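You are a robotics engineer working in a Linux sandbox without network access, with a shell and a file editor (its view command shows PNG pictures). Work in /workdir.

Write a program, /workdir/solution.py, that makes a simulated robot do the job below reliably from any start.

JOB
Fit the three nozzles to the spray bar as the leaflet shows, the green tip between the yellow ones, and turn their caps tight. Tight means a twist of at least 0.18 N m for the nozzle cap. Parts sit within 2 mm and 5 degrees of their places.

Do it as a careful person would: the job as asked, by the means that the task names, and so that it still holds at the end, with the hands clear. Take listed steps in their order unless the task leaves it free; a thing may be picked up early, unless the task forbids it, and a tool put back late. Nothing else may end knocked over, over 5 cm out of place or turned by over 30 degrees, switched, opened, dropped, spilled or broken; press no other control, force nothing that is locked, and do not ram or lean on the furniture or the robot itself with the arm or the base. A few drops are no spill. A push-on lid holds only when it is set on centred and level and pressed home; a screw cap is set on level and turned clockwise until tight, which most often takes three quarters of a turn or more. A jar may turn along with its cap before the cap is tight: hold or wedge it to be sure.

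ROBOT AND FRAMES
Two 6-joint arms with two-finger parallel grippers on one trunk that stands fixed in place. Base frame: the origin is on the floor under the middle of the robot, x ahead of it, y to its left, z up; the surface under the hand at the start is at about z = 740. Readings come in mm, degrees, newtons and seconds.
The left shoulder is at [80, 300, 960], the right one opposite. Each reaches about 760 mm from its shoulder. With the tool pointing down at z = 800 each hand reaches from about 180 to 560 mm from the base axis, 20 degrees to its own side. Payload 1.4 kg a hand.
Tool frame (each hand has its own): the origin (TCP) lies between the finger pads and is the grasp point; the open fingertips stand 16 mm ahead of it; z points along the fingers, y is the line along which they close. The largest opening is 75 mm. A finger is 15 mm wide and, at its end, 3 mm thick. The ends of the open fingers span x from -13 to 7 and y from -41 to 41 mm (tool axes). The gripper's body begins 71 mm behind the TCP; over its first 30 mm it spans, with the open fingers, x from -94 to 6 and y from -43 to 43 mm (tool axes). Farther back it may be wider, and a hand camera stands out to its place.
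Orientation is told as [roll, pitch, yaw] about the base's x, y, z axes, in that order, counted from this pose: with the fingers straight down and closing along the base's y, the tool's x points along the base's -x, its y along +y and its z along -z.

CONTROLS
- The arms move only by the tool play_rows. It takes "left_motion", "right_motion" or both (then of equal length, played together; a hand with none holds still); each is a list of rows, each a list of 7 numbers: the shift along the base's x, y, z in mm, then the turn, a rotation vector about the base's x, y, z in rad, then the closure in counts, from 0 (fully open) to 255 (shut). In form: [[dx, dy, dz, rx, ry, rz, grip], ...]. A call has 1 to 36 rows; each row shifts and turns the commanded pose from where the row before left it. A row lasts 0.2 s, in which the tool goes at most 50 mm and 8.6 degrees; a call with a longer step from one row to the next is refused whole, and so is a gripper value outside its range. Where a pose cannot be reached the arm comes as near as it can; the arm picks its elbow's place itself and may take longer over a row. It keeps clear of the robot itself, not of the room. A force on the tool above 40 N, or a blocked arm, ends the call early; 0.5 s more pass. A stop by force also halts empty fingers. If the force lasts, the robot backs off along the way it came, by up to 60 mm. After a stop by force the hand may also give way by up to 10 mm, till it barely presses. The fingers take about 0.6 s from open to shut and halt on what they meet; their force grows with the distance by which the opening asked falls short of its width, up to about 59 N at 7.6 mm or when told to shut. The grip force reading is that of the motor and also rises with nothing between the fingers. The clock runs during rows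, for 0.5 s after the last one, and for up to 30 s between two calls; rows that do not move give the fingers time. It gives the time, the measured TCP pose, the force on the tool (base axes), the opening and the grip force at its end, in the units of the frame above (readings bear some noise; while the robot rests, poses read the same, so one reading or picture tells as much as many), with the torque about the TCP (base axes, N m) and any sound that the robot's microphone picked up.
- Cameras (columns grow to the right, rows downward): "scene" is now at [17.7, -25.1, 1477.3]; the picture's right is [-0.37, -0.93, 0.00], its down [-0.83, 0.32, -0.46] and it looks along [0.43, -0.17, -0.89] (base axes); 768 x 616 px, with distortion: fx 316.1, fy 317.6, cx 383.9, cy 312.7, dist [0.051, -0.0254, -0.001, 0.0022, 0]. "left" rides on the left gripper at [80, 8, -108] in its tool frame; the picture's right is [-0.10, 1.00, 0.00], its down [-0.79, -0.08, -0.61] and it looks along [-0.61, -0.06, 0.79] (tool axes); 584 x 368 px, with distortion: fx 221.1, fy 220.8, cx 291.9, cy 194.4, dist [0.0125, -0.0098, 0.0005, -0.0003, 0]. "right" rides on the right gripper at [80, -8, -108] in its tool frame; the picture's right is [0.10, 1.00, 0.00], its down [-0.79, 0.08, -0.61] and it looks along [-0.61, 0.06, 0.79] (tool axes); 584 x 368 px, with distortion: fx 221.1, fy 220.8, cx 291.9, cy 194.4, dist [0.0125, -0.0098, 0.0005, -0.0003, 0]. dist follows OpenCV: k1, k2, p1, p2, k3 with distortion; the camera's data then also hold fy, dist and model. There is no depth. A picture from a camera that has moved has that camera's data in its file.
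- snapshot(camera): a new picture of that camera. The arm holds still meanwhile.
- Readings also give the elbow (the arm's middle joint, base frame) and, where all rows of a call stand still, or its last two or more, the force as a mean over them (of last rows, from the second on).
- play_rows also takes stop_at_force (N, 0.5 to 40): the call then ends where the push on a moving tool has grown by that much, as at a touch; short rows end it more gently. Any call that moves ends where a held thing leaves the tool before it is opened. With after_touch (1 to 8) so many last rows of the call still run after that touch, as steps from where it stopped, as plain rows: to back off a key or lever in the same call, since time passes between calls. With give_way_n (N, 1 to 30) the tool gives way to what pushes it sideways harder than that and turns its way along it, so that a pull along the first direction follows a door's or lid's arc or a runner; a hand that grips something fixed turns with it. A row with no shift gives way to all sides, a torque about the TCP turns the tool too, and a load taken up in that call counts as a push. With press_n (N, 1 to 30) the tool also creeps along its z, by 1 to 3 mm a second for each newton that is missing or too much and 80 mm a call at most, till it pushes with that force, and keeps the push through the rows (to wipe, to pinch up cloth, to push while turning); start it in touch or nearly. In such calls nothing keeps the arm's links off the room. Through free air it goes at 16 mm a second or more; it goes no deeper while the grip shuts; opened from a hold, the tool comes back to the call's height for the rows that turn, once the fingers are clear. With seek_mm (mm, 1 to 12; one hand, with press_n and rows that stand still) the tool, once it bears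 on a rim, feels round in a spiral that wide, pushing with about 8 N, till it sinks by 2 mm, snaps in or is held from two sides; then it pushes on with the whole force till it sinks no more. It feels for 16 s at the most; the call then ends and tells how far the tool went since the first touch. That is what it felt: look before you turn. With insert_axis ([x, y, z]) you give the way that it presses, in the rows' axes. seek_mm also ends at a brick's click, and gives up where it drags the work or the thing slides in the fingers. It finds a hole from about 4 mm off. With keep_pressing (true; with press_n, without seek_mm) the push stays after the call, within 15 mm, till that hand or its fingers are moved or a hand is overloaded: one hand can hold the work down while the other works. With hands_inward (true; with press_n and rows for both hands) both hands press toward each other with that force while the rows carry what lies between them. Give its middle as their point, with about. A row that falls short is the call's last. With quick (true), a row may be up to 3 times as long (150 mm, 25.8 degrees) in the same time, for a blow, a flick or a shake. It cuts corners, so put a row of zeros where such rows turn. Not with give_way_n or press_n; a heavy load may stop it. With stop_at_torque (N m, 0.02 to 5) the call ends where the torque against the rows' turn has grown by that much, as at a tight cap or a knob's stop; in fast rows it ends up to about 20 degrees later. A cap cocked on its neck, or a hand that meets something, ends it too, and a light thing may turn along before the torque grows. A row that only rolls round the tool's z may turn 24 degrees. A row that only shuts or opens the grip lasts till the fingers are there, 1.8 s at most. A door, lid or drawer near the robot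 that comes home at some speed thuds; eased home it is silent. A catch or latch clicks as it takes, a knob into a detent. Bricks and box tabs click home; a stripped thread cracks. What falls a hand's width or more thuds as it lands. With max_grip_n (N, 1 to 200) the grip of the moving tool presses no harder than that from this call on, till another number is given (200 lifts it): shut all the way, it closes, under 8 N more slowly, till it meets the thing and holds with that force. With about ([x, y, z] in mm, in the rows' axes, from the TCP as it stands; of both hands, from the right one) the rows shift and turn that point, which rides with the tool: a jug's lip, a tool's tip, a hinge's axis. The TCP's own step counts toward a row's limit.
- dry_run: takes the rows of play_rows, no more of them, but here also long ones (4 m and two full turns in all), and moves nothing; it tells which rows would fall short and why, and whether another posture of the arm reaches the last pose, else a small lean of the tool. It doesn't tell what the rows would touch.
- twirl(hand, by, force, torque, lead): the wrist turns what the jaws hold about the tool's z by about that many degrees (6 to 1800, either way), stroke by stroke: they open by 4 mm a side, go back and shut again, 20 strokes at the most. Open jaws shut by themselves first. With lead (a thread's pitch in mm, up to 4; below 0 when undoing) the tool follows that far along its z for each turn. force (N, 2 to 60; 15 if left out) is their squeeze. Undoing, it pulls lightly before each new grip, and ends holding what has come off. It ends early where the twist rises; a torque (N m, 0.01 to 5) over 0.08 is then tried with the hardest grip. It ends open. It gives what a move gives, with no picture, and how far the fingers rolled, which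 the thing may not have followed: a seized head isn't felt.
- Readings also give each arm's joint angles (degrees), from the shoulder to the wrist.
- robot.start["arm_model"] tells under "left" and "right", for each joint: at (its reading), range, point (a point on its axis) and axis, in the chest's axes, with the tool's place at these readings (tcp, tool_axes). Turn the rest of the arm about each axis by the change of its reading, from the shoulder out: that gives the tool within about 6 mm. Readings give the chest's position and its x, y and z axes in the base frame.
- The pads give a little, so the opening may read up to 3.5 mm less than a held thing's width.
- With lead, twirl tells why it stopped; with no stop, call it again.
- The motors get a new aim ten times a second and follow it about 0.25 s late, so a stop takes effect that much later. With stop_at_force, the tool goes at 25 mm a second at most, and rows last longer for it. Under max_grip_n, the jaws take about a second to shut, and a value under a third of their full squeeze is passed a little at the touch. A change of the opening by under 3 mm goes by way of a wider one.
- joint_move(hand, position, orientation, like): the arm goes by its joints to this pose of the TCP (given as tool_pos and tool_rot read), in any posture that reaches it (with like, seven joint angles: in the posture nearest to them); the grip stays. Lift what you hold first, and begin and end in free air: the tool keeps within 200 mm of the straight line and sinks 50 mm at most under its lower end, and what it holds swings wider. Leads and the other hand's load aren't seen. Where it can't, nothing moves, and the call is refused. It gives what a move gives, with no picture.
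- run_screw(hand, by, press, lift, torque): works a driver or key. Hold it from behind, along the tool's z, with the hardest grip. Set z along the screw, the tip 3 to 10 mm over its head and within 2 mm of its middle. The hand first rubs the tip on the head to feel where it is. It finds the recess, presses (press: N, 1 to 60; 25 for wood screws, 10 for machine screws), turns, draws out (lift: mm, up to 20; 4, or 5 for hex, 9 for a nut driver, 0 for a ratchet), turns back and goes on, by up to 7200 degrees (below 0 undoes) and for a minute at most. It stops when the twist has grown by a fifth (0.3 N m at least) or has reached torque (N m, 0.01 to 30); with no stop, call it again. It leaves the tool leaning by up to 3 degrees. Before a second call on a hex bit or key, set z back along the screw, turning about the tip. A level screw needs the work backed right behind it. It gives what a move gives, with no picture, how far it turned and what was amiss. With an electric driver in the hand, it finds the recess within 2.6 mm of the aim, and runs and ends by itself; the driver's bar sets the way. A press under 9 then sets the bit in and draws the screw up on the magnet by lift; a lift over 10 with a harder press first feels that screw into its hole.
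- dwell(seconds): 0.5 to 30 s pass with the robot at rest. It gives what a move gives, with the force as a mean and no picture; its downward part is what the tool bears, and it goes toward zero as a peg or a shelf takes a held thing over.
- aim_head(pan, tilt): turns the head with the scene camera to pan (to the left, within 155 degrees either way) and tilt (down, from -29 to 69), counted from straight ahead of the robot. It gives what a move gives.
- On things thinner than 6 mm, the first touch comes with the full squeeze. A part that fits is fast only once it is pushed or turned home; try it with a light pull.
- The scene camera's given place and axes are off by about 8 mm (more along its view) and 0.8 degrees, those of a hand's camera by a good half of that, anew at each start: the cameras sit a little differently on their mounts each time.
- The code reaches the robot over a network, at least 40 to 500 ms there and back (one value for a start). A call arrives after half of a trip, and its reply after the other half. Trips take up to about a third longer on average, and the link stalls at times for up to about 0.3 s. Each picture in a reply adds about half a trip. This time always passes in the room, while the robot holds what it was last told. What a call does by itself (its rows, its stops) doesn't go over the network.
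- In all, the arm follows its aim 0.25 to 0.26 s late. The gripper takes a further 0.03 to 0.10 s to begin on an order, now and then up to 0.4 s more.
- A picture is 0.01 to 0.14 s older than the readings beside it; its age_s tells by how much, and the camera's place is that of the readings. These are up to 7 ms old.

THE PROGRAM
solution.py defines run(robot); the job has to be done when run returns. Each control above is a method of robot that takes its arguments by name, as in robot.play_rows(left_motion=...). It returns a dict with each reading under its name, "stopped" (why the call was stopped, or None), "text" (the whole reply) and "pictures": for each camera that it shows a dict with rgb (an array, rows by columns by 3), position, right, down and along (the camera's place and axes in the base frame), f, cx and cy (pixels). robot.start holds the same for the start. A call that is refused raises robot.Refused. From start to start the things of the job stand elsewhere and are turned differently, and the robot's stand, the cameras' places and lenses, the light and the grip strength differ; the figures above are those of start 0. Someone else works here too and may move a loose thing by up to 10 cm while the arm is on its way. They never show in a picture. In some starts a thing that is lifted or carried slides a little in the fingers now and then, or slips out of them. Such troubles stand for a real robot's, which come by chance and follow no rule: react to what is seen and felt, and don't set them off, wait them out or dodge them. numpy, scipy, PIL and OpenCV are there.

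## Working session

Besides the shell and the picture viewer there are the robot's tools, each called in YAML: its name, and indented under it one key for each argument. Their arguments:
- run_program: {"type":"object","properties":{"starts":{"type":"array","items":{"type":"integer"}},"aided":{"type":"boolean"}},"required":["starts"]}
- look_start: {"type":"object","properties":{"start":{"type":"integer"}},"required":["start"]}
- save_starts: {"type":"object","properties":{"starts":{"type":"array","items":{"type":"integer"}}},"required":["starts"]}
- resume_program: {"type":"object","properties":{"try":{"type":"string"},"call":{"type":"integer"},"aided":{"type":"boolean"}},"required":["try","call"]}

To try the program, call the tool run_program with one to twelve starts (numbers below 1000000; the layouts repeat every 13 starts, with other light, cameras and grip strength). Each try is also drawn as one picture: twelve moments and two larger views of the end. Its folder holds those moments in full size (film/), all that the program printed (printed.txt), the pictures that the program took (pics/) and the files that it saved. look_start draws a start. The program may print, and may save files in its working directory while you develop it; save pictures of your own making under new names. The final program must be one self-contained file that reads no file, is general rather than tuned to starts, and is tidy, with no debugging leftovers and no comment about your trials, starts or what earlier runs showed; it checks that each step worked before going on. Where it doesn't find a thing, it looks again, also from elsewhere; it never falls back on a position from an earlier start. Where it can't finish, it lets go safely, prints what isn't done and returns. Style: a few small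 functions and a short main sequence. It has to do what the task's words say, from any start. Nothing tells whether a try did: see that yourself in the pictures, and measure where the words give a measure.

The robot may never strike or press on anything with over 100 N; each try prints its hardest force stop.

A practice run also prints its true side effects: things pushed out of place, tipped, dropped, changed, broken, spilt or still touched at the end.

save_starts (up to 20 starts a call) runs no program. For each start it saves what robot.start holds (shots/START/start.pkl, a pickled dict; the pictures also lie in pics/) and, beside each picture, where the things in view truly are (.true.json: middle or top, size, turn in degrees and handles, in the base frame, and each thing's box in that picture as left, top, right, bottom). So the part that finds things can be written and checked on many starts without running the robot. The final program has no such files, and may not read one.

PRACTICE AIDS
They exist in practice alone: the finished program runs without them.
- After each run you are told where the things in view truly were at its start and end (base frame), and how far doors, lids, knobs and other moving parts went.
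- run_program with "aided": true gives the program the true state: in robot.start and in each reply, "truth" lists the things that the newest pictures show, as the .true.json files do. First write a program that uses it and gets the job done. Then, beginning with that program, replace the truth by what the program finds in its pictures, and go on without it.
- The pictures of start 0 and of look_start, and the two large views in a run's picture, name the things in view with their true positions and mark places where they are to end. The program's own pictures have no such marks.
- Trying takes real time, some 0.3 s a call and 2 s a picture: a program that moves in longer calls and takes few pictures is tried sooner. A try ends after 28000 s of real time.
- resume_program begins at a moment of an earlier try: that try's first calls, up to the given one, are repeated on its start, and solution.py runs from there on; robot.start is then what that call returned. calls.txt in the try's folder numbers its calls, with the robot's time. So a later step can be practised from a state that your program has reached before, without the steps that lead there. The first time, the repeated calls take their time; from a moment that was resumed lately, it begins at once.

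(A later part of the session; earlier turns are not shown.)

```bash
cd /workdir/dev; cat room.py
```

```text
from arms import *


# ---------------------------------------------------------------- the workplace

SLANTS = np.arange(-30, 31, 1.5) * DEG      # how askew the bar and the leaflet may stand


def grid(*axes):
    return [a.ravel() for a in np.meshgrid(*axes, indexing="ij")]


def flat(position, yaw=0.0):
    return frame(position, rot(yaw * Z))


def block(pose, centre, half, radius=0.0, axes=np.eye(3)):
    """A box whose edges along its z are rounded; with no width of its own it is a cylinder."""
    return inv(pose @ frame(centre, axes)), np.array(half, float), radius


def corners(solid):
    to_local, half, radius = solid
    return apply(inv(to_local), np.array(list(itertools.product((-1, 1), repeat=3))) * (half + (radius, radius, 0)))


def distance(solids, points):
    """How far each point lies outside the nearest solid."""
    nearest = np.full(points.shape[:-1], 999.0)
    for to_local, half, radius in solids:
        x, y, z = np.moveaxis(np.abs(apply(to_local, points)) - half, -1, 0)
        side = np.hypot(np.maximum(x, 0), np.maximum(y, 0)) + np.minimum(np.maximum(x, y), 0) - radius
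        outside = np.hypot(np.maximum(side, 0), np.maximum(z, 0)) + np.minimum(np.maximum(side, z), 0)
        nearest = np.minimum(nearest, outside)
    return nearest


def find_slab(view, merit, level, size, yaws, farthest):
    """The pose of the level rectangle that is best filled with merit and has none around it, and that contrast."""
    x, y = np.meshgrid(np.arange(230, 900, 3.0), np.arange(-720, 720, 3.0), indexing="ij")
    top = view.sample(np.float32(merit * ~view.hidden), np.dstack([x, y, level + 0 * x]))
    around, best = np.dstack(np.mgrid[-240:241:3, -240:241:3]), (0.0, None)
    for yaw in yaws:
        outside = (np.abs(around @ rot(yaw * Z)[:2, :2]) - np.array(size) / 2).max(-1)
        inner, border = np.clip(0.5 - outside / 3, 0, 1), np.clip(2.5 - np.abs(outside - 7.5) / 3, 0, 1)
        contrast = cv2.filter2D(top, -1, inner / inner.sum() - border / border.sum(), borderType=cv2.BORDER_CONSTANT)
        k = (contrast * (x < farthest)).argmax()
        if contrast.flat[k] > best[0]:
            best = contrast.flat[k], flat((x.flat[k], y.flat[k], level), yaw)
    return best


class Part:
    """A loose part. Its pose is that of its foot, and `cov` tells how well that is known."""

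    def __init__(self, kind, pose, cov=None):
        self.kind, self.pose, self.cov = kind, pose, cov

    @property
    def centre(self):
        return apply(self.pose, self.kind.height / 2 * Z)

    @property
    def upright(self):
        return self.pose[2, 2] > 0.88

    def rims(self):
        return apply(self.pose, self.kind.shape.circles[:, :3])

    def on_level(self, level):
        return Part(self.kind, shifted(self.pose, (level - self.rims()[:, 2].min()) * Z), self.cov)

    def balls(self):
        radius = min(self.kind.radius, self.kind.height / 2)
        heights = np.outer((radius, self.kind.height - radius), Z)
        ring = (self.kind.radius - radius) * np.array([X, Y, -X, -Y])
        centres = apply(self.pose, np.unique((heights[:, None] + ring).reshape(-1, 3), axis=0))
        return np.c_[centres, np.full(len(centres), radius)]


class Room:
    """What stands on the table, and free ways for the arms between it."""

    def __init__(self, robot):
        self.robot, self.arms = robot, [Arm(robot, "left"), Arm(robot, "right")]
        self.bar = self.leaflet = self.holder = None
        self.parts, self.fitted, self.tight, self.calibrated = [], [[], [], []], [False] * 3, False

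    def other(self, arm):
        return self.arms[arm is self.arms[0]]

    def socket(self, index):
        return self.bar @ frame(SOCKET_Y[index] * Y)

    def bar_shape(self):
        return bar_shape([not kinds for kinds in self.fitted])

    def fitted_parts(self):
        return [Part(kind, self.socket(k) @ frame(kind.seat * Z))
                for k, kinds in enumerate(self.fitted) for kind in kinds]

    def leaflet_solids(self):
        if self.leaflet is None:
            return []
        return [block(self.leaflet, (74, 0, 132), (3, 212, 153), 0, rot(29 * DEG * Y)),
                block(self.leaflet, (105, 0, 5), (95, 212, 5))]

    def solids(self, without=None):
        """The obstacles, but for the part or socket at the point `without`."""
        if self.bar is None:
            return []
        small = [block(self.bar, (0, y, -20), (0, 0, 20), 12.6) for y in SOCKET_Y]
        small += [block(frame(part.centre), (0, 0, 0), (0, 0, 15), part.kind.radius + 4) for part in self.parts]
        small += [block(part.pose, 10 * Z, 14 * Z, part.kind.radius) for part in self.fitted_parts()]
        solids = [solid for solid in small if without is None or np.hypot(*apply(solid[0], without)[:2]) > 14]
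        solids += [block(self.bar, (0, 18, -49), (0, 0, 232), 13, rot(np.pi / 2 * X))]
        for y in SOCKET_Y:
            solids += [block(self.bar, (0, y, -49), (15, 16, 16)),
                       block(self.bar, (-15, y, -49), (0, 0, 15), 10.6, rot(np.pi / 2 * Y))]
        for y in (168, -168):
            solids += [block(self.bar, (0, y, -57), (18, 11, 26)), block(self.bar, (0, y, -83), (48, 12, 5))]
        if self.holder is not None:
            on_it = without is not None and self.level(without) > TABLE
            solids += [block(self.holder, (0, 0, -8), (60, 75, 5 if on_it else 18))]
        return solids + self.leaflet_solids()

    def level(self, point):
        """The height of the table, or of the holder on it, under a point."""
        return TABLE + 8 * (self.holder is not None and (np.abs(apply(inv(self.holder), point)[:2]) < (62, 77)).all())

    def clearance(self, arm, q, opening=None, without=None, other_at=None):
        """How far the arm stays from everything, the other arm included; fingertips may near the table."""
        points, radii = arm.body(q, opening)
        table = points[..., 2] - TABLE + 8 * (radii < 2.5)
        clear = (np.minimum(distance(self.solids(without), points), table) - radii).min(-1)
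        other = self.other(arm)
        for centre, radius in zip(*other.body(other.q if other_at is None else other_at)):
            if radius > 5:
                clear = np.minimum(clear, (np.linalg.norm(points - centre, axis=-1) - radii).min(-1) - radius - 10)
        return clear

    def rate(self, arm, poses, **options):
        """The joint angles and clearances for these poses; out of reach counts as no clearance."""
        q, reached = arm.chain.inverse(poses)
        clear = np.full(reached.shape, -99.0)
        clear[reached] = self.clearance(arm, q[reached], **options)
        return q, clear

    def travel(self, arm, goal, without=None, speed=180.0):
        """Takes the tool to a pose by the shortest way that keeps clear of everything."""
        ends = arm.q, arm.chain.inverse(goal)[0]
        detours = []
        for end in ends:
            tool = arm.chain.forward(end)[0]
            back = unit((arm.chain.base - tool[:3, 3]) * (1, 1, 0))
            up, away = grid((0, 30, 70, 130), (0, 60, 140))
            q, clear = self.rate(arm, shifted(tool, np.outer(up, Z) + np.outer(away, back)), without=without)
            detours.append([end] + list(q[clear > 10]))
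        home = [[], [arm.chain.inverse(arm.home())[0]]]
        routes = [np.array([ends[0], a] + via + [b, ends[1]]) for a, b, via in itertools.product(*detours, home)]
        routes.sort(key=lambda route: np.linalg.norm(np.diff(route, axis=0), axis=1).sum())
        at_ends, best = self.clearance(arm, np.array(ends), without=without), (-np.inf, None)
        for route in routes:
            q = np.vstack([np.linspace(a, b, int(np.abs(b - a).max() / (1.5 * DEG)) + 2)
                           for a, b in zip(route, route[1:])])
            tcp = arm.chain.forward(q)[0][:, :3, 3]
            leeway = np.linalg.norm(tcp[:, None] - tcp[[0, -1]], axis=2) * 0.15 + at_ends - 3
            spare = (self.clearance(arm, q, without=without) - np.minimum(leeway.min(1), 25)).min()
            best = max(best, (spare, route), key=lambda pair: pair[0])
            if spare >= 0:
                break
        if best[0] < -12:
            raise Trouble(f"the {arm.side} arm has no free way")
        arm.go(best[1][1:], speed)
        arm.lag = np.zeros(3)

    def park(self, *arms):
        for arm in sorted(arms, key=lambda arm: arm.tool[0, 3]):
            if np.linalg.norm(gap(arm.tool, arm.home())[:3]) > 40:
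                self.travel(arm, arm.home())

    def overview(self, pan):
        """A picture from the head, with all that lies beyond the table's edges hidden."""
        self.robot.aim_head(pan=pan, tilt=55)
        view = View(self.robot.snapshot(camera="scene")["pictures"]["scene"])
        x, y = grid(np.arange(260, 600, 10), np.arange(-400, 400, 10))
        view.table = np.median(view.sample(view.colours(), np.c_[x, y, TABLE + 0 * x]), 0)
        bare = np.uint8((np.abs(view.colours()) < (0.17, 0.12, 0.5)).all(-1))
        labels = cv2.connectedComponents(cv2.erode(bare, np.ones((3, 3), np.uint8)))[1]
        table = np.argwhere(labels == np.bincount(labels.ravel(), minlength=2)[1:].argmax() + 1)[:, ::-1]
        view.hidden = cv2.fillConvexPoly(np.zeros_like(bare), cv2.convexHull(table.astype(np.int32)), 1) == 0
        return view

    def align(self, view):
        """Finds the bar in an overview and, by it, sets the head camera's pose right."""
        red, _, bright = np.moveaxis(view.colours(), -1, 0)
        _, pipe = find_slab(view, (red > 0.12) & (bright < 0.1), SOCKET_TOP - 49, (24, 430), SLANTS, 750)
        if pipe is None:
            return False
        fit = search_outline(self.bar_shape(), BAR_TINT, view, shifted(pipe, 49 * Z),
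                             spread((40, 40, 25), (0.01, 0.01, 3)), 25, (0.98, 1.02))
        if fit.share < 0.5:
            return False
        if self.bar is None:
            ray = fit.pose[:3, 3] - view.eye
            self.bar = shifted(fit.pose, ray * (SOCKET_TOP - fit.pose[2, 3]) / ray[2])
        view.pose = self.bar @ inv(fit.pose) @ view.pose
        return True

    def spot_parts(self, view):
        """The loose parts that a view shows, roughly placed."""
        barb = block(self.bar, (0, 232, -49), (7, 22, 7))
        view.cover([corners(solid) for solid in self.leaflet_solids() + [barb]], 2)
        view.cover([corners(block(self.socket(k), 4 * Z, 15 * Z, 17 if CAP in kinds else 10))
                    for k, kinds in enumerate(self.fitted) if kinds], 2)
        parts = []
        for kind in KINDS:
            for pixels in view.blobs(kind):
                centre = view.on_level(pixels.mean(0), TABLE + kind.height / 2 + 2)
                area = len(pixels) * (view.local(centre)[2] / view.focal[0]) ** 2
                apart = all(part.kind is not kind or np.linalg.norm(part.centre - centre) > 22 for part in parts)
                if 200 < centre[0] < 760 and 25 < area < 12 * kind.radius * kind.height and apart:
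                    parts.append(Part(kind, frame(centre - kind.height / 2 * Z), spread((9, 9, 5), 0.5)))
        return parts

    def survey(self):
        """Takes the arms out of the way and notes where the things are now."""
        self.park(*self.arms)
        for pan in (0, 20, -20):
            view = self.overview(pan)
            if self.align(view):
                break
        else:
            raise Trouble("the spray bar is not to be seen")
        red, _, bright = np.moveaxis(view.colours(), -1, 0)
        white = (red > 0.25) & (bright > 0.15)
        contrast, foot = find_slab(view, white, TABLE, (30, 420), SLANTS, 800)
        self.leaflet = foot @ frame(-15 * X) if contrast > 0.15 else None
        self.parts = self.spot_parts(view)
        contrast, holder = find_slab(view, white, TABLE + 8, (120, 150), np.arange(-90, 90, 3) * DEG, 740)
        self.holder = holder if contrast > 0.35 else None

    def sight_bar(self, view, others=(), doubt=1.0):
        """Where the bar seems to be in a hand's view."""
        cov = spread(12 * doubt, 2.5 * doubt)
        others = list(others) + [(part.kind.shape, part.pose) for part in self.fitted_parts() if part.kind is not STRAINER]
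        return search_outline(self.bar_shape(), BAR_TINT, view, self.bar, cov, int(12 * doubt), others=others)

    def lookouts(self, arm, count):
        """Poses, as unlike as may be, from which an arm's camera sees the bar."""
        index, turn, elevation, far = grid(range(3), np.array([-35, 0, 35]) * DEG, np.array([28, 45, 62]) * DEG,
                                           (210, 290))
        target = np.array([apply(self.socket(k), -30 * Z) for k in index])
        bearing = np.arctan2(*(target - arm.chain.base).T[1::-1])
        q, clear = self.rate(arm, arm.vantage(target, bearing + turn, elevation, far, 76 * DEG - elevation))
        q = q[clear > 45]
        chosen = [q[np.linalg.norm(q - q.mean(0), axis=1).argmin()]]
        while len(chosen) < count:
            chosen.append(q[np.linalg.norm(q[:, None] - chosen, axis=2).min(1).argmax()])
        return arm.chain.forward(np.array(chosen))[0]

    def adjust(self, sightings, seen_from_head):
        """Finds the joints' offsets and the bar's place that explain all sightings of the bar."""
        def misfit(x):
            self.bar = nudged(seen_from_head, np.r_[x[12:14], 0, 0, 0, x[14]])
            for arm, offsets in zip(self.arms, np.split(x[:12], 2)):
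                arm.offsets = offsets
            return np.concatenate([x / scale] + [whiten @ gap(arm.chain.forward(q + arm.offsets)[0] @ bar, self.bar)
                                                 for arm, q, bar, whiten in sightings])

        scale = np.r_[np.tile([1, 1.5, 1.5, 3, 3, 3], 2) * DEG, 10, 10, 0.7 * DEG]
        start = np.r_[self.arms[0].offsets, self.arms[1].offsets, gap(self.bar, seen_from_head)[[0, 1, 5]]]
        return misfit(least_squares(misfit, start, x_scale=scale, loss="soft_l1", f_scale=1.5).x)[15:]

    def calibrate(self):
        """Brings both arms and the head into one frame with the bar."""
        self.survey()
        seen_from_head, sightings = self.bar, []
        for arm in self.arms:
            for y in (330, 230, 430, 130):
                self.travel(arm, frame((235, y * arm.sign, 850), heading(0, -12 * DEG)))
                if arm.find_mount():
                    break
            else:
                raise Trouble(f"the {arm.side} camera does not show its fingertips")
            count = 0
            for pose in self.lookouts(arm, 8):
                self.travel(arm, pose)
                fit = self.sight_bar(arm.look(), doubt=(4.0, 2.5, 1.5)[min(count, 2)])
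                if fit.share > 0.5 and fit.met > 80:
                    A, count = lever(fit.pose[:3, 3] - arm.tool[:3, 3]), count + 1
                    whiten = np.linalg.inv(np.linalg.cholesky(fit.cov + A @ spread(1.0, 0.35) @ A.T))
                    sightings.append((arm, arm.q - arm.offsets, inv(arm.tool) @ fit.pose, whiten))
                    self.adjust(sightings, seen_from_head)
                log("sight", arm.side, fit.share, fit.met, gap(fit.pose, self.bar), arm.offsets / DEG)
            if count < 4:
                raise Trouble(f"the {arm.side} camera does not find the bar")
            self.travel(arm, arm.home())
        log("misfit", self.adjust(sightings, seen_from_head).reshape(-1, 6).std(0), self.bar[:3, 3])
        self.calibrated = True
```

```bash
cd /workdir/dev; cat job.py
```

```text
from room import *


# ---------------------------------------------------------------- choosing grasps and places

YAWS = np.arange(-180, 180, 7.5) * DEG
TILTS = np.arange(-30, 56, 5) * DEG
FINGER_CORNERS = np.array([(7, 0, 13), (-5, 0, 13)])


def bearing_to(arm, point):
    return np.arctan2(*(point - arm.chain.base).T[1::-1])


def wrapped(angle):
    return (angle + np.pi) % (2 * np.pi) - np.pi


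def in_sight(room, eyes, target):
    """Whether nothing on the table stands between these eyes and the target."""
    points = target + unit(eyes - target)[..., None, :] * np.arange(4, 130, 5)[:, None]
    return distance(room.solids(target), points).min(-1) > 3


def opening_for(part):
    return 17 + max(2 * part.kind.radius, 0 if part.upright else part.kind.height)


def grasp_poses(part, yaw, tilt):
    """The tool's poses that pinch a part."""
    kind, R = part.kind, heading(yaw, tilt)
    droop = -(R @ (FINGER_CORNERS - PAD).T)[..., 2, :].min(-1)
    point = apply(part.pose, (kind.pinch + 7 if part.upright else kind.waist) * Z)
    floor = part.pose[2, 3] + kind.pinch if part.upright else part.rims()[:, 2].min() + 0.5
    height = floor + droop if part.upright else np.maximum(floor + droop, point[2])
    return frame(point * (1, 1, 0) + height[..., None] * Z - R @ PAD, R)


def strain(room, arm, poses, least, **options):
    """How awkward these poses are with the other arm parked: infinite if they leave less than `least` free."""
    other = room.other(arm)
    q, clear = room.rate(arm, poses, other_at=other.chain.inverse(other.home())[0], **options)
    cost = 6 / np.clip(clear, 0.5, 12) + np.maximum(38 * DEG - q[..., 2], 0) * 8 + 0.3 * np.abs(q[..., 4:]).sum(-1)
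    return np.where(clear > least, cost, np.inf)


def grasps(room, arm, part):
    """The yaws and tilts at which an arm can pinch a loose part, and the cost of each."""
    part, axis, yaws = part.on_level(room.level(part.centre)), part.pose[:3, 2], YAWS
    if abs(axis[2]) < 0.7:
        yaws = np.arctan2(axis[1], axis[0]) + np.add.outer(np.arange(4) * 90, (-10, 0, 10)).ravel() * DEG
    yaw, tilt = grid(yaws, TILTS)
    poses = shifted(grasp_poses(part, yaw, tilt), np.array([0, 18, 45])[:, None, None] * Z)
    cost = strain(room, arm, poses, 1.0, opening=opening_for(part), without=part.centre).max(0)
    good = np.isfinite(cost)
    hidden = ~in_sight(room, (poses[:, good] @ arm.mount)[..., :3, 3], part.centre)
    askew = np.abs(np.sin(2 * (yaw[good] - yaws[1]))) * (abs(axis[2]) < 0.7)
    return yaw[good], tilt[good], cost[good] + 0.5 * hidden.sum(0) + askew


def berths(room, arm, kind, index):
    """The cost of holding a part in a socket, for each yaw (rows) and tilt (columns)."""
    part = Part(kind, room.socket(index) @ frame(min(kind.depth, CAP.seat) * Z))
    poses = grasp_poses(part, *grid(YAWS, TILTS))
    cost = strain(room, arm, poses, 5.0, opening=opening_for(part), without=part.centre)
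    return np.where(arm.chain.inverse(shifted(poses, 45 * Z))[1], cost, np.inf).reshape(len(YAWS), len(TILTS))


def fitting_costs(room, arm, kind, index):
    """For each tilt, the cost of fitting a part with it; there must be some yaws to choose from."""
    return np.sort(berths(room, arm, kind, index), axis=0)[4] + np.abs(TILTS - 38 * DEG)


def placings(room, arm, fitter, axes, kind):
    """Places on the table (spot, tool's axes) and the cost of each for every way a part's axis may lie in the hand.

    The part should end standing where `fitter` reaches it, or else lying in line with the arm.
    """
    x, y = grid(np.arange(290, 480, 45), np.arange(-450, 451, 50))
    spots = np.c_[x, y, TABLE + 11 + 0 * x]
    spots = spots[distance(room.solids(), spots) > 45]
    k, turn, tilt = grid(range(len(spots)), np.array([-80, -40, 0, 40, 80]) * DEG, TILTS)
    spot, bearing = spots[k], bearing_to(arm, spots[k])
    R = heading(bearing + turn, tilt)
    cost = strain(room, arm, shifted(frame(spot - R @ PAD, R), np.array([0, 40])[:, None, None] * Z), 4.0, opening=50)
    good = np.isfinite(cost.max(0))
    spot, bearing, R, cost = spot[good], bearing[good], R[good], cost.max(0)[good]
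    axis = np.einsum("mij,nj->nmi", R, axes)
    lean, line = np.arccos(np.clip(axis[..., 2], -1, 1)), np.arctan2(axis[..., 1], axis[..., 0]) - bearing
    reach = [np.linalg.norm((spot - user.chain.base)[:, :2], axis=1) for user in (fitter, arm)]
    standing = 3 * (lean / kind.steady) ** 2 + np.minimum(np.abs(reach[0] - 420) / 60, 4)
    lying = 9 + 5 * np.abs(lean - kind.lying) + 3 * np.abs(np.sin(line)) + np.abs(reach[1] - 370) / 60
    return spot, R, cost + np.where(lean < kind.steady, standing, lying)


def plan(room, part, index):
    """The arm, yaw and tilt with which to pick a part, and the arm that is to fit it, if it cannot go straight in."""
    ways = {arm: grasps(room, arm, part) for arm in room.arms}
    fitting = {arm: fitting_costs(room, arm, part.kind, index) for arm in room.arms}
    fitter, best = min(fitting, key=lambda arm: fitting[arm].min()), (np.inf,)
    for straight, (arm, (yaw, tilt, cost)) in itertools.product((True, False)[not part.upright:], ways.items()):
        if straight:
            cost = cost + fitting[arm][np.abs(tilt[:, None] - TILTS).argmin(1)]
        elif len(cost) and best[0] > 5:
            axes = part.pose[:3, 2] @ heading(yaw, tilt)
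            cost = cost + 3 + placings(room, arm, fitter, axes, part.kind)[2].min(1, initial=np.inf)
        else:
            continue
        if cost.min(initial=np.inf) < best[0]:
            best = cost.min(), arm, yaw[cost.argmin()], tilt[cost.argmin()], None if straight else fitter
    if len(best) == 1:
        raise Trouble(f"no hand can get at the {part.kind.name}")
    log("plan", part.kind.name, part.centre, "->", index, best[0], best[1].side, best[2] / DEG, best[3] / DEG, best[4] is None)
    return best[1:]


# ---------------------------------------------------------------- finding, picking and setting down a part

def resting_poses(kind, centre, level):
    """The ways in which a part can rest on a level, with its middle above the given point."""
    ways = [np.eye(3), rot(np.pi * X)] + [rot(k * np.pi / 6 * Z) @ rot(kind.lying * Y) for k in range(12)]
    return [Part(kind, frame(centre - kind.height / 2 * R[:, 2], R)).on_level(level).pose for R in ways]


def refit(part, view, drift, span=0, others=()):
    """Fits a part to a new view; the arm's way there may have been misjudged by `drift`."""
    cov = part.cov + spread(drift, 0.3)
    if span:
        return search_outline(part.kind.shape, part.kind.tint, view, part.pose, cov, span, others=others)
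    return fit_outline(part.kind.shape, part.kind.tint, [view], part.pose, cov, others=others)


def viewpoints(room, target):
    """An arm, and two poses from which its camera sees a target from different sides."""
    turn, elevation, far, below = grid(np.arange(-60, 61, 15) * DEG, np.array([35, 50, 65]) * DEG,
                                       (175, 215, 265), np.array([16, 28]) * DEG)
    options = []
    for arm in room.arms:
        poses = arm.vantage(target, bearing_to(arm, target) + turn, elevation, far, 52 * DEG + below - elevation)
        eyes = (poses @ arm.mount)[:, :3, 3]
        good = (room.rate(arm, poses, opening=75)[1] > 22) & in_sight(room, eyes, target)
        rays, cost = unit(eyes[good] - target), far[good] / 200 + np.abs(turn[good]) / 6
        if good.sum() > 1:
            merit = np.minimum(np.arccos(np.clip(rays @ rays.T, -1, 1)), 0.7) * 3 - cost - cost[:, None]
            pair = np.unravel_index(merit.argmax(), merit.shape)
            options.append((merit.max() - np.linalg.norm(target - arm.chain.base) / 300, arm, poses[good][list(pair)]))
    if not options:
        raise Trouble("no hand can look there")
    return max(options, key=lambda option: option[0])[1:]


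def inspect(room, part):
    """Looks at a part from two sides with a hand's camera, to learn where and how it rests."""
    arm, poses = viewpoints(room, part.centre)
    arm.jaws(75)
    kind, views, centre = part.kind, [], part.centre
    for pose in poses:
        room.travel(arm, pose)
        views.append(arm.look())
        near = [seen.centre for seen in room.spot_parts(views[-1]) if seen.kind is kind]
        found = min(near, key=lambda seen: np.linalg.norm(seen - centre), default=np.inf)
        if np.linalg.norm(found - centre) > 28:
            raise Trouble(f"the {kind.name} is no longer where it was")
        centre = found
    best, bar = (-1.0, None), [(room.bar_shape(), room.bar)]
    for pose in resting_poses(kind, centre, room.level(centre)):
        guess, score = Part(kind, pose, spread((6, 6, 4), 6 if abs(pose[2, 2]) > 0.9 else (5, 5, 15))), 0.0
        for view in views[::-1] + views[1:]:
            fit = refit(guess, view, 1.2, 9, bar)
            guess, score = Part(kind, fit.pose, fit.cov), score + fit.share / 3
        best = max(best, (score + 0.05 * guess.upright, guess), key=lambda pair: pair[0])
    score, guess = best
    log("inspect", arm.side, kind.name, score, guess.centre, guess.pose[:3, 2])
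    if score < 0.45:
        raise Trouble(f"the {kind.name} does not show clearly")
    part.pose, part.cov = guess.pose, spread(2, 0.7)
    if part.pose[2, 2] > np.cos(7 * DEG):
        part.pose = turned(part.pose, swing(part.pose[:3, 2], Z), part.centre)


def pick(room, arm, part, yaw, tilt):
    """Closes in on a part under the eye of the hand's camera, pinches it and lifts it."""
    kind, bar = part.kind, [(room.bar_shape(), room.bar)]
    room.park(room.other(arm))
    arm.jaws(opening_for(part))
    starts = shifted(grasp_poses(part, yaw, tilt), np.array([[110], [75], [45]]) * Z)
    good = arm.chain.inverse(starts)[1] & in_sight(room, (starts @ arm.mount)[:, :3, 3], part.centre)
    room.travel(arm, starts[np.flatnonzero(good).max(initial=0) if good.any() else 2], part.centre)
    for height, drift, span in [(15, 4.0, 16)] + [(0, 0.8, 0)] * 4:
        view = arm.look()
        if in_sight(room, view.eye, part.centre):
            fit = refit(part, view, drift, span, bar)
            if fit.share < 0.4:
                raise Trouble(f"the {kind.name} is no longer where it was")
            part.pose, part.cov = fit.pose, fit.cov
        goal = shifted(grasp_poses(part, yaw, tilt), height * Z)
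        miss = gap(goal, arm.tool)[:3] @ rot(yaw * Z)
        log("  pick", height, fit.share, miss, part.centre, arm.lag)
        if (np.abs(miss) < (2.0, 1.5, 1.5)).all():
            break
        arm.lower(goal, 35 - height, part.centre)
    arm.jaws(0, max_grip_n=25)
    log("  width", arm.opening, apply(inv(arm.tool), part.centre), truth(room, arm, part.centre))
    if not 7 < arm.opening < opening_for(part) - 14:
        raise Trouble(f"the fingers missed the {kind.name}")
    hold = inv(arm.tool) @ part.pose
    arm.load = Part(kind, shifted(hold, -Part(kind, hold).centre[1] * Y))
    room.parts = [loose for loose in room.parts if loose is not part]
    arm.slide(shifted(arm.tool, 40 * Z), 60)


def set_down(room, arm, fitter):
    """Puts the load on a free spot of the table, standing if it can."""
    load = arm.load
    spot, R, cost = placings(room, arm, fitter, load.pose[None, :3, 2], load.kind)
    if not len(spot):
        raise Trouble(f"there is no room for the {load.kind.name}")
    spot, R = spot[cost.argmin()], R[cost.argmin()]
    lowest = (np.vstack([load.rims(), FINGER_CORNERS]) @ R.T)[:, 2].min()
    goal = frame((spot - R @ PAD) * (1, 1, 0) + (TABLE - lowest) * Z, R)
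    room.park(room.other(arm))
    room.travel(arm, shifted(goal, 30 * Z))
    for depth in (5, 9, 13, 17):
        arm.slide(shifted(goal, -depth * Z), 25)
        log("  set down", cost.min(), spot, tilt_of(R) / DEG, depth, gap(arm.tool, goal)[:3])
        if arm.tool[2, 3] - goal[2, 3] + depth > 3.5:
            break
    room.parts.append(Part(load.kind, arm.tool @ load.pose))
    arm.release(arm.opening + 22)
    log("  stands", truth(room, arm, spot))


# ---------------------------------------------------------------- fitting a part

def holding_poses(arm, place, yaws):
    """The tool's poses that bring its load upright to a place, facing these ways."""
    hold = inv(arm.load.pose)
    return frame(place, rot((np.asarray(yaws)[..., None] - yaw_of(hold)) * Z)) @ hold


def watch_pose(room, arm, work, target):
    """Where the other hand's camera sees the target from the side, while this hand is at `work`, and the cost."""
    other, q = room.other(arm), arm.chain.inverse(work)[0]
    turn, elevation, far, below, skew = grid(np.arange(45, 136, 15) * DEG, np.array([15, 25]) * DEG,
                                             (180, 220, 260, 310, 370), np.array([8, 22]) * DEG,
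                                             np.array([-30, 0, 30]) * DEG)
    poses = other.vantage(target, yaw_of(work) + arm.sign * turn, elevation, far, 52 * DEG + below - elevation, skew)
    clear = room.rate(other, poses, opening=0, other_at=q)[1]
    cost = far / 200 / np.sin(turn) + 0.2 * np.abs(skew) + 0.3 * ((skew == 0) & (below < 0.2))
    cost[(clear < 25) | ~in_sight(room, (poses @ other.mount)[:, :3, 3], target + 12 * Z)] = np.inf
    return cost.min(), poses[cost.argmin()]


def take_stations(room, arm, index):
    """Brings the load over a socket and the other hand's camera beside it; tells the yaw it chose."""
    mouth = room.socket(index)[:3, 3]
    poses = np.array([holding_poses(arm, mouth + height * Z, YAWS) for height in (arm.load.kind.depth, 32)])
    cost = strain(room, arm, poses, 3.0, without=mouth).max(0)
    options = [(watch_pose(room, arm, poses[0, k], mouth), k) for k in np.argsort(cost)[:7] if np.isfinite(cost[k])]
    options = [(cost[k] + far, k, watch) for (far, watch), k in options if np.isfinite(far)]
    if not options:
        raise Trouble(f"the {arm.side} hand cannot bring the {arm.load.kind.name} to its socket")
    _, k, watch = min(options, key=lambda option: option[0])
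    log("stations", _, YAWS[k] / DEG, watch[:3, 3])
    room.travel(arm, poses[1, k])
    room.other(arm).jaws(0)
    room.travel(room.other(arm), watch)
    return YAWS[k]


def aligned_view(room, viewer, arm):
    """A hand's picture, placed by the bar in it, and the motion that takes that arm's frame to the bar's."""
    view = viewer.look()
    view.cover(finger_hulls(arm.tool, arm.opening), 2)
    fit = room.sight_bar(view, [(arm.load.kind.shape, arm.tool @ arm.load.pose)] if arm.load else [])
    if fit.share < 0.4 or fit.met < 25:
        raise Trouble(f"the {viewer.side} camera does not find the bar")
    to_bar = room.bar @ inv(fit.pose)
    view.pose = to_bar @ view.pose
    return view, to_bar


def measure(room, arm, index, degrees):
    """By both hands' cameras: the load's pose counted from a socket, and the socket's mouth in the arm's frame."""
    (view, to_bar), (side, _) = [aligned_view(room, viewer, arm) for viewer in (arm, room.other(arm))]
    kind, held, bar = arm.load.kind, to_bar @ arm.tool @ arm.load.pose, [(room.bar_shape(), room.bar)]
    start = search_outline(kind.shape, kind.tint, view, held, spread(3, degrees), 14, others=bar).pose
    fit = fit_outline(kind.shape, kind.tint, [view, side], held, spread(4, degrees), start, bar, (8, 6, 4, 3, 2, 2))
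    room.robot.note("measure", views=[(v.pose, v.hidden) for v in (view, side)], pose=fit.pose, bar=room.bar, kind=kind.name)
    seen = inv(room.socket(index)) @ fit.pose
    log("   load", fit.share, int(fit.met), seen[:3, 3], seen[:2, 2] / DEG, "moved", gap(fit.pose, held)[:3], truth(room, None, fit.pose[:3, 3]))
    if fit.share < 0.4 or arm.opening < 7:
        raise Trouble(f"the {kind.name} is not in the hand as it was picked")
    arm.load.pose = inv(to_bar @ arm.tool) @ fit.pose
    return seen, apply(inv(to_bar), room.socket(index)[:3, 3])


def seat_error(room, views, kind, index, height):
    """How a part that is let go lies off its place in a socket (mm, sideways and up), or None if it is not there."""
    socket = room.socket(index)
    if kind is STRAINER:      # it sinks in, so its colour must show in the mouth and nowhere above
        reaches = [[np.linalg.norm(views[0].on_level(pixel, socket[2, 3]) - socket[:3, 3]) for pixel in pixels]
                   for pixels in views[0].blobs(kind) if len(pixels) > 8]
        reach = [np.percentile(far, 95) for far in reaches if min(far) < 9]
        return np.array([0, max(max(reach) - 9.5, 0)]) if reach else None
    place = socket @ frame(height * Z)
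    fit = fit_outline(kind.shape, kind.tint, views, place, spread((1, 1, 3), 3), others=[(room.bar_shape(), room.bar)])
    off = Part(kind, inv(place) @ fit.pose).centre - kind.height / 2 * Z
    log("   seat fit", fit.share, fit.met, off, fit.pose[:2, 2] / DEG)
    return np.array([np.hypot(*off[:2]), off[2]]) if fit.share > 0.5 else None


def twist(arm, start, about, angle, sink, **options):
    """Turns the tool clockwise from a pose, about the vertical through a point, sinking meanwhile."""
    shares = np.linspace(0, 1, int(abs(angle) / (6 * DEG)) + 2)[1:]
    poses = [shifted(turned(start, -angle * share * Z, about), -sink * share * Z) for share in shares]
    return arm.follow(arm.chain.inverse(np.array(poses))[0], 200, **options)


def line_up(room, arm, index, yaw):
    """Rehearses the stroke into a socket, ending just above it, until it runs true; tells where the mouth is."""
    _, mouth = measure(room, arm, index, 2.5)
    for rehearsal in range(5):
        miss = arm.lower(holding_poses(arm, mouth + 7 * Z, yaw), 25, mouth)
        log("   miss", miss, truth(room, arm, mouth))
        if rehearsal == 0:
            _, mouth = measure(room, arm, index, 0.3)
        elif np.hypot(*miss[:2]) < 0.6 + 0.3 * rehearsal:
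            break
    return mouth


def insert(room, arm, index):
    """Lines the load up with a socket, lowers it in, lets go and checks that it sits."""
    kind, yaw = arm.load.kind, take_stations(room, arm, index)
    for _ in range(4):
        mouth = line_up(room, arm, index, yaw)
        miss = arm.lower(holding_poses(arm, mouth + (kind.depth - 4) * Z, yaw), 36 - kind.depth, mouth, free=False)
        log("   down", miss, truth(room, arm, mouth))
        if miss[2] < 5.8:
            break
        arm.slide(shifted(arm.tool, 20 * Z))
    else:
        raise Trouble(f"the {kind.name} does not go in")
    arm.release(opening_for(Part(kind, np.eye(4))))
    views = [aligned_view(room, viewer, arm)[0] for viewer in (arm, room.other(arm))]
    error = seat_error(room, views, kind, index, kind.depth)
    log("  seated", error, truth(room, None, mouth))
    if error is None or error.max() > 2:
        raise Trouble(f"the {kind.name} does not sit in its socket")
    room.fitted[index].append(kind)


# ---------------------------------------------------------------- turning a cap tight

def widest_sweep(room, index):
    """The arm, tilt, first yaw and angle of the widest stroke that can turn a cap."""
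    options = []
    for arm in room.arms:
        for tilt, cost in zip(TILTS, berths(room, arm, CAP, index).T):
            for first, last in itertools.combinations(range(len(YAWS)), 2):
                if last - first < 15 and np.isfinite(cost[first:last + 1]).all():
                    merit = (last - first) / 3 - cost[first:last + 1].max() - 3 * abs(tilt - 38 * DEG)
                    options.append((merit, arm, tilt, YAWS[last], YAWS[last] - YAWS[first]))
    if not options:
        raise Trouble("no hand can turn the cap")
    return max(options, key=lambda option: option[0])[1:]


def tighten(room, index):
    """Turns a cap stroke by stroke until it resists twice in a row, and checks that it has come right down."""
    arm, tilt, first, sweep = widest_sweep(room, index)
    socket, middle = room.socket(index), first - sweep / 2
    room.park(room.other(arm))
    arm.jaws(52)
    room.travel(arm, grasp_poses(Part(CAP, socket @ frame(32 * Z)), middle, tilt))
    view, to_bar = aligned_view(room, arm, arm)
    error = seat_error(room, [view], CAP, index, CAP.depth - 2)
    log("tighten", arm.side, tilt / DEG, first / DEG, sweep / DEG, error)
    if error is None:
        raise Trouble("the cap is not on its socket")
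    mouth, height, stops = apply(inv(to_bar), socket[:3, 3]), CAP.depth - 2 + error[1], 0

    def grasp(yaw):
        return grasp_poses(Part(CAP, frame(mouth + max(height, CAP.seat) * Z)), yaw, tilt)

    arm.lower(grasp(middle), 30, mouth)
    for _ in range(int(1800 * DEG / sweep) + 3):
        now = first + wrapped(yaw_of(arm.tool) - first)
        twist(arm, grasp(now), mouth, now - first, 0)
        arm.jaws(0, max_grip_n=25)
        width = arm.opening
        stopped = twist(arm, grasp(first), mouth, sweep, 2.5, stop_at_torque=0.3)
        height -= THREAD_PITCH * wrapped(first - yaw_of(arm.tool)) / (2 * np.pi)
        log("  stroke", width, wrapped(first - yaw_of(arm.tool)) / DEG, arm.reply[arm.side + "_moment"], arm.reply[arm.side + "_contact_force"], stopped)
        arm.jaws(52)
        stops = stops + 1 if stopped and "torque" in stopped else 0
        if stops == 2:
            break
    arm.slide(shifted(arm.tool, 40 * Z), 60)
    error = seat_error(room, [aligned_view(room, arm, arm)[0]], CAP, index, CAP.seat)
    log("  tight", stops, error, truth(room, None, mouth))
    if stops < 2 or error is None or error.max() > 2:
        raise Trouble("the cap has not come tight")
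    room.tight[index] = True


# ---------------------------------------------------------------- the job

THREAD_PITCH = 2.0
STEPS = ((STRAINER, STRAINER, STRAINER), (YELLOW, GREEN, YELLOW), (CAP, CAP, CAP))


def search(room, kind):
    """Looks over the table with the hands' cameras for a part that the head does not see."""
    for x, y in zip(*grid((590, 400), (0, -250, 250, -500, 500))):
        try:
            arm, poses = viewpoints(room, np.array([x, y, TABLE + 60]))
            room.travel(arm, poses[0])
        except Trouble:
            continue
        found = [part for part in room.spot_parts(arm.look()) if part.kind is kind]
        room.park(arm)
        if found:
            room.parts += found
            return found
    raise Trouble(f"no {kind.name} is to be found")


def advance(room, step, failures):
    """Takes one part of a step to its socket, or one move nearer to it."""
    room.survey()
    empty = [k for k in range(3) if step[k] not in room.fitted[k]]
    kind = step[empty[failures // 2 % len(empty)]]
    parts = [part for part in room.parts if part.kind is kind] or search(room, kind)
    pairs = list(zip(sorted(parts, key=lambda part: -part.centre[1]), [k for k in empty if step[k] is kind]))
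    part, index = pairs[failures // 2 % len(pairs)]
    inspect(room, part)
    arm, yaw, tilt, fitter = plan(room, part, index)
    pick(room, arm, part, yaw, tilt)
    if fitter:
        set_down(room, arm, fitter)
    else:
        insert(room, arm, index)


def recover(room):
    """Gets both hands clear after a mishap and puts down what they hold."""
    for arm in room.arms:
        arm.play([arm.command])
        if arm.load is None or arm.opening < 7:
            arm.load = None
            arm.jaws(min(arm.opening + 20, 75))
        if room.clearance(arm, arm.q) < 25:
            arm.follow([arm.chain.inverse(shifted(arm.tool, 40 * Z))[0]], 60)
    for arm in room.arms:
        if arm.load:
            set_down(room, arm, arm)


def persist(room, done, attempt, limit):
    """Repeats an attempt until its aim is reached, recovering from whatever goes wrong."""
    failures, shaken = 0, False
    for _ in range(limit):
        try:
            if shaken:
                recover(room)
            shaken = False
            if done():
                return
            attempt(failures)
        except (Trouble, room.robot.Refused) as trouble:
            print(f"{trouble}; trying again")
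            log("TROUBLE", trouble)
            failures, shaken = failures + 1, True
    if not done():
        raise Trouble("too much went wrong")


def work(room):
    try:
        persist(room, lambda: room.calibrated, lambda _: room.calibrate(), 3)
        for step in STEPS:
            persist(room, lambda: all(kind in fitted for kind, fitted in zip(step, room.fitted)),
                    lambda failures: advance(room, step, failures), 14)
        for index in range(3):
            persist(room, lambda: room.tight[index], lambda _: tighten(room, index), 4)
    except Trouble as trouble:
        print("Not finished:", trouble)
    room.park(*room.arms)
```

```bash
cd /workdir; cat dev/exp.py dev/ed.py dev/rep.sh dev/tplan.py; ls runs | tail -30; ls runs/017_start17 | head -40
```

```text
# dev harness: checkpoints before each main step
import job,pickle,copyreg,os,time,core
from job import *
from log import Logged
def _kind(name):return {k.name:k for k in KINDS}[name]
copyreg.pickle(Kind,lambda k:(_kind,(k.name,)))
def save(room,tag,args):
    r=room.robot;room.robot=None
    for a in room.arms:a.robot=None
    pickle.dump((room,tag,args),open(f'ck{r._n}_{tag}.pkl','wb'))
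    log(f'== {tag} call {r._n} wall {time.time()-T0:.0f} cpu {time.process_time():.0f}')
    room.robot=r
    for a in room.arms:a.robot=r
T0=time.time()
def hook(name):
    f=getattr(job,name)
    def g(room,*args):save(room,name,args);return f(room,*args)
    setattr(job,name,g)
for n in ('advance','insert','tighten','recover'):hook(n)
def restore(robot,run,call):
    import glob
    room,tag,args=pickle.load(open(glob.glob(f'/workdir/runs/{run}/ck{call}_*.pkl')[0],'rb'));room.robot=robot=Logged(robot);robot._n=call
    for a in room.arms:a.robot=robot
    return room,args
def run(robot):job.work(Room(Logged(robot)))
def sub(f,a,b,n=1):
    f='/workdir/dev/'+f;s=open(f).read();assert s.count(a)==n,(f,a,s.count(a));open(f,'w').write(s.replace(a,b))
def cut(f,a,b,new):
    f='/workdir/dev/'+f;s=open(f).read();assert s.count(a)==1,(a,s.count(a));i=s.index(a);j=s.index(b,i+1) if b else len(s);open(f,'w').write(s[:i]+new+s[j:])
#!/bin/bash
# rep.sh run-dir grep-pattern
grep -v ^sight /workdir/runs/$1/dev.txt | grep -E "$2" | sed -E 's/\.0([],> ])/\1/g; s/ +/ /g; s/nozzle/cap/g; s/, /,/g' | cut -c1-${3:-170}
# offline: plans for every layout, from the true places
from job import *
import core,job,pickle,json,glob,time,sys
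from log import load
core.LOGFILE=sys.stdout
KN={'blue strainer':STRAINER,'yellow nozzle tip':YELLOW,'green nozzle tip':GREEN,'nozzle cap':CAP}
job.log=lambda *a:None
def world(st):
    L=load(f'../runs/007_start{st}/log.pkl') if st<25 else None
    r=[r for n,k,r in L if n=='snapshot' and k['camera']=='scene'][0]
    class R:
        start=L[0][2]
        def aim_head(**k):pass
        def snapshot(**k):return r
    room=Room(R);room.park=lambda *a:None;room.survey()
    room.bar=frame((540,round(room.bar[1,3]/50)*50,SOCKET_TOP));room.survey();room.parts=[]
    for a in room.arms:a.reading=a.home()
    for t in r['truth']:
        if t['name'] in KN:
            k=KN[t['name']];Rm=rot(t['yaw']*DEG*Z)@rot(t['tilt']*DEG*Y)
            room.parts.append(Part(k,frame(np.array(t['centre'])-k.height/2*Rm[:,2],Rm)))
    return room
if __name__=='__main__':
  for st in map(int,sys.argv[1:]):
    room=world(st);out=[];t0=time.time()
    for step in STEPS:
        for n in range(12):
            empty=[k for k in range(3) if step[k] not in room.fitted[k]]
            if not empty:break
            kind=step[empty[0]];part,index=list(zip(sorted([p for p in room.parts if p.kind is kind],key=lambda p:-p.centre[1]),[k for k in empty if step[k] is kind]))[0]
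            try:
                viewpoints(room,part.centre)
                arm,yaw,tilt,fitter=plan(room,part,index)
                G=grasp_poses(part,yaw,tilt);c=room.rate(arm,G[None],opening=opening_for(part),without=part.centre)[1][0]
                arm.load=Part(kind,inv(G)@part.pose);arm.opening=2*kind.radius;room.parts.remove(part);txt=f"{kind.name[:2]}{arm.side[0].upper()}{yaw/DEG:.0f}/{tilt/DEG:.0f}"+(f"c{c:.0f}" if c<6 else '')
                if fitter:
                    spot,R,cost=placings(room,arm,fitter,arm.load.pose[None,:3,2],kind);k=cost.argmin()
                    P=frame(spot[k]-R[k]@PAD,R[k])@arm.load.pose;lean=np.arccos(min(P[2,2],1))
                    if lean<kind.steady:P=frame(P[:3,3])
                    room.parts.append(Part(kind,P).on_level(TABLE));txt+=f">({spot[k][0]:.0f},{spot[k][1]:.0f},{lean/DEG:.0f})"
                else:
                    room.travel=lambda *a,**k:None;room.other(arm).jaws=lambda *a:None;rec=[];job.log=lambda *a:rec.append(a)
                    y=take_stations(room,arm,index);room.fitted[index].append(kind);txt+=f"={index}:{rec[-1][1]:.1f}";job.log=lambda *a:None
                arm.load=None;out.append(txt)
            except Trouble as e:out.append(f'!!{e}');room.fitted[index].append(kind);room.arms[0].load=room.arms[1].load=None
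    print(st%13,int(room.bar[1,3]),' '.join(out),'|',[(a.side[0],round(t/DEG),round(s/DEG)) for a,t,f,s in (widest_sweep(room,k) for k in range(3))],round(time.time()-t0))
005_start10
005_start7
005_start8
006_start10
006_start7
007_start13
007_start14
007_start15
007_start16
007_start17
007_start18
007_start19
007_start20
007_start21
007_start22
007_start23
007_start24
008_start13
008_start18
008_start24
009_start23
010_start23
011_start23
012_start23
013_start23
014_start23
015_start23
016_start22
017_start14
017_start17
calls.txt
ck103_recover.pkl
ck107_advance.pkl
ck130_insert.pkl
ck154_advance.pkl
ck163_recover.pkl
ck167_advance.pkl
ck175_recover.pkl
ck179_advance.pkl
ck187_recover.pkl
ck191_advance.pkl
ck199_recover.pkl
ck203_advance.pkl
ck211_recover.pkl
ck215_advance.pkl
ck223_recover.pkl
ck227_advance.pkl
ck235_recover.pkl
ck239_advance.pkl
ck247_recover.pkl
ck251_advance.pkl
ck259_recover.pkl
ck263_advance.pkl
ck271_recover.pkl
ck275_advance.pkl
ck48_advance.pkl
ck67_insert.pkl
ck91_advance.pkl
dev.txt
film
film.png
log.pkl
pics
printed.txt
solution.py
```

View /workdir/start0/pics/000_scene.png

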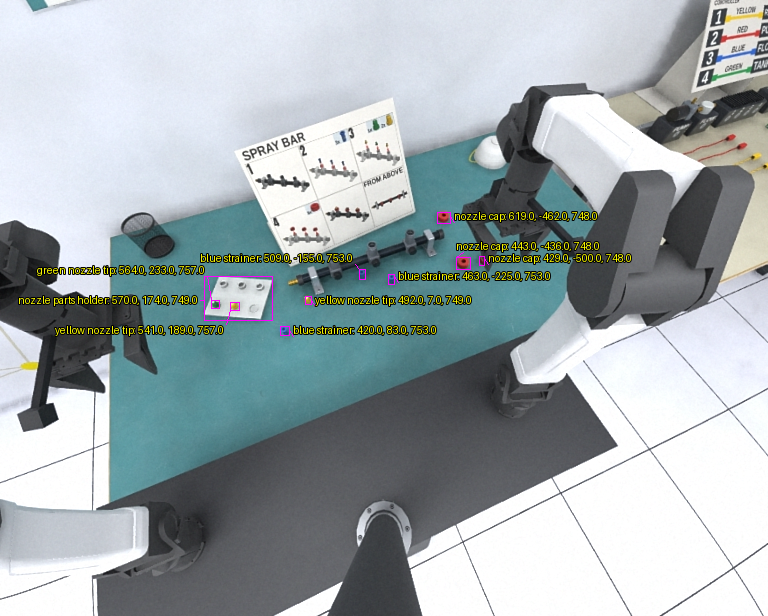

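```bash
cd /workdir; bash dev/rep.sh 017_start17 '.' 200 | head -90
```

```text
misfit [0.59 0.54 0.77 0.7 1.21 0.56] [ 538.22 -106.14 823.5 ]
== advance call 48 wall 84 cpu 10
inspect left blue strainer 0.97 [517.41 281.58 753.07] [-0.01 -0.02 1. ]
plan blue strainer [517.41 281.58 753.07] -> 0 1.2 left 0 40 True
 pick 15 0.95 [ 3.52 -2.99 -30.22] [520.62 279.57 749.79] [0. 0. 0.]
 pick 0 0.88 [ 1.57 2.28 -14.06] [520.28 281.55 749.88] [-1.48 -0.23 -0.64]
 pick 0 0.71 [0.87 0.37 1.44] [520.02 281.42 750.17] [-2.37 -0.58 -1.5 ]
 width 15.7 [ 7.21 0.33 15.59] <blue s [512,284,754] t0 y-42>
== insert call 67 wall 118 cpu 16
stations 1.72 -30 [546.02 -99.91 892.8 ]
 load 0.77 83 [-5.48 1.59 34.16] [-2.14 0.36] moved [-1.63 0.67 0.73] <blue s [535,12,871] t1 y-72>
 miss [-2.06 -2.13 2. ] <blue s [537,6,846] t2 y-72>
 load 0.71 77 [-3.29 -3.86 8.87] [-0.4 0.33] moved [-0.8 0.35 0.4 ] <blue s [537,6,846] t2 y-72>
 miss [-0.56 0.75 0.04] <blue s [540,11,844] t2 y-72>
 miss [-0.06 -0.59 -0.62] <blue s [540,10,843] t3 y-72>
 down [-0.19 -1.04 2.61] <blue s [541,9,825] t2 y-72>
 seated [0 0] <blue s [540,10,806] t0 y-77>
== advance call 91 wall 156 cpu 19
inspect left blue strainer 1.01 [629.22 -1.23 753.5 ] [-0.03 0. 1. ]
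plan blue strainer [629.22 -1.23 753.5 ] -> 1 2.6 left -15 45 True
TROUBLE the blue strainer is no longer where it was
== recover call 103 wall 186 cpu 26
== advance call 107 wall 189 cpu 26
inspect right blue strainer 0.85 [579.64 -42.32 752.53] [-0.01 0. 1. ]
plan blue strainer [579.64 -42.32 752.53] -> 1 7.9 right 37.5 25 True
 pick 15 0.92 [ 1.41 2.66 -31.46] [578.84 -40.57 752.73] [0. 0. 0.]
 pick 0 0.92 [ 2.13 1.52 -9.61] [578.84 -40.57 752.73] [-0.57 -1.88 -4.04]
 pick 0 0.92 [-1.58 1.21 -4.65] [578.84 -40.57 752.73] [ 0.92 -1.87 -0.55]
 pick 0 0.92 [ 1.1 -0.64 0.1 ] [578.84 -40.57 752.73] [-0.02 -1.99 -0.63]
 width 15.7 [ 3.67 -0.46 15.34] <blue s [580,-35,754] t2 y-22>
== insert call 130 wall 236 cpu 35
stations 1.71 22.5 [432.71 -42.48 892.72]
 load 0.75 70 [-1.91 2.57 30.03] [ 0.64 -0.53] moved [-1.11 0.55 1.04] <blue s [538,-98,866] t2 y-36>
 miss [-0.31 -0.11 1.15] <blue s [541,-102,845] t1 y-36>
 load 0.77 69 [ 1.65 -1.41 8.55] [ 0.19 -0.21] moved [ 0.53 0.23 -0.41] <blue s [541,-102,845] t1 y-36>
 miss [ 0.81 -0.77 -0.03] <blue s [540,-102,842] t1 y-36>
 miss [-0.69 -0.36 -0.53] <blue s [539,-101,843] t1 y-37>
 down [ 0.49 -0.03 4.25] <blue s [540,-101,827] t1 y-36>
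 seated [0 0] <blue s [540,-100,806] t0 y-41>
== advance call 154 wall 279 cpu 37
inspect right blue strainer 0.84 [589.16 -86.79 746.39] [-0.4 -0.91 0.14]
TROUBLE no hand can get at the blue strainer
== recover call 163 wall 305 cpu 43
== advance call 167 wall 311 cpu 43
inspect right blue strainer 0.78 [589.11 -86.61 745.01] [-0.39 -0.91 0.13]
TROUBLE no hand can get at the blue strainer
== recover call 175 wall 333 cpu 50
== advance call 179 wall 338 cpu 50
inspect right blue strainer 0.83 [589.07 -86.94 745.62] [-0.39 -0.91 0.13]
TROUBLE no hand can get at the blue strainer
== recover call 187 wall 359 cpu 56
== advance call 191 wall 364 cpu 56
inspect right blue strainer 0.85 [589.62 -86.25 746.79] [-0.39 -0.91 0.12]
TROUBLE no hand can get at the blue strainer
== recover call 199 wall 386 cpu 63
== advance call 203 wall 391 cpu 63
inspect right blue strainer 0.79 [589.19 -87.09 745.96] [-0.4 -0.91 0.13]
TROUBLE no hand can get at the blue strainer
== recover call 211 wall 413 cpu 70
== advance call 215 wall 418 cpu 70
inspect right blue strainer 0.79 [588.71 -86.32 746.79] [-0.4 -0.9 0.15]
TROUBLE no hand can get at the blue strainer
== recover call 223 wall 440 cpu 76
== advance call 227 wall 444 cpu 76
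inspect right blue strainer 0.81 [588.48 -86.45 745.87] [-0.38 -0.92 0.12]
TROUBLE no hand can get at the blue strainer
== recover call 235 wall 465 cpu 82
== advance call 239 wall 470 cpu 82
inspect right blue strainer 0.76 [588.35 -87.53 745.93] [-0.41 -0.9 0.14]
TROUBLE no hand can get at the blue strainer
== recover call 247 wall 491 cpu 89
== advance call 251 wall 496 cpu 89
inspect right blue strainer 0.76 [589.03 -86.64 746.08] [-0.4 -0.91 0.13]
TROUBLE no hand can get at the blue strainer
== recover call 259 wall 517 cpu 95
== advance call 263 wall 521 cpu 95
inspect right blue strainer 0.83 [590.46 -86.5 748.06] [-0.39 -0.91 0.12]
TROUBLE no hand can get at the blue strainer
== recover call 271 wall 542 cpu 101
== advance call 275 wall 546 cpu 101
inspect right blue strainer 0.76 [589.85 -86.41 747.14] [-0.4 -0.91 0.13]
TROUBLE no hand can get at the blue strainer
```

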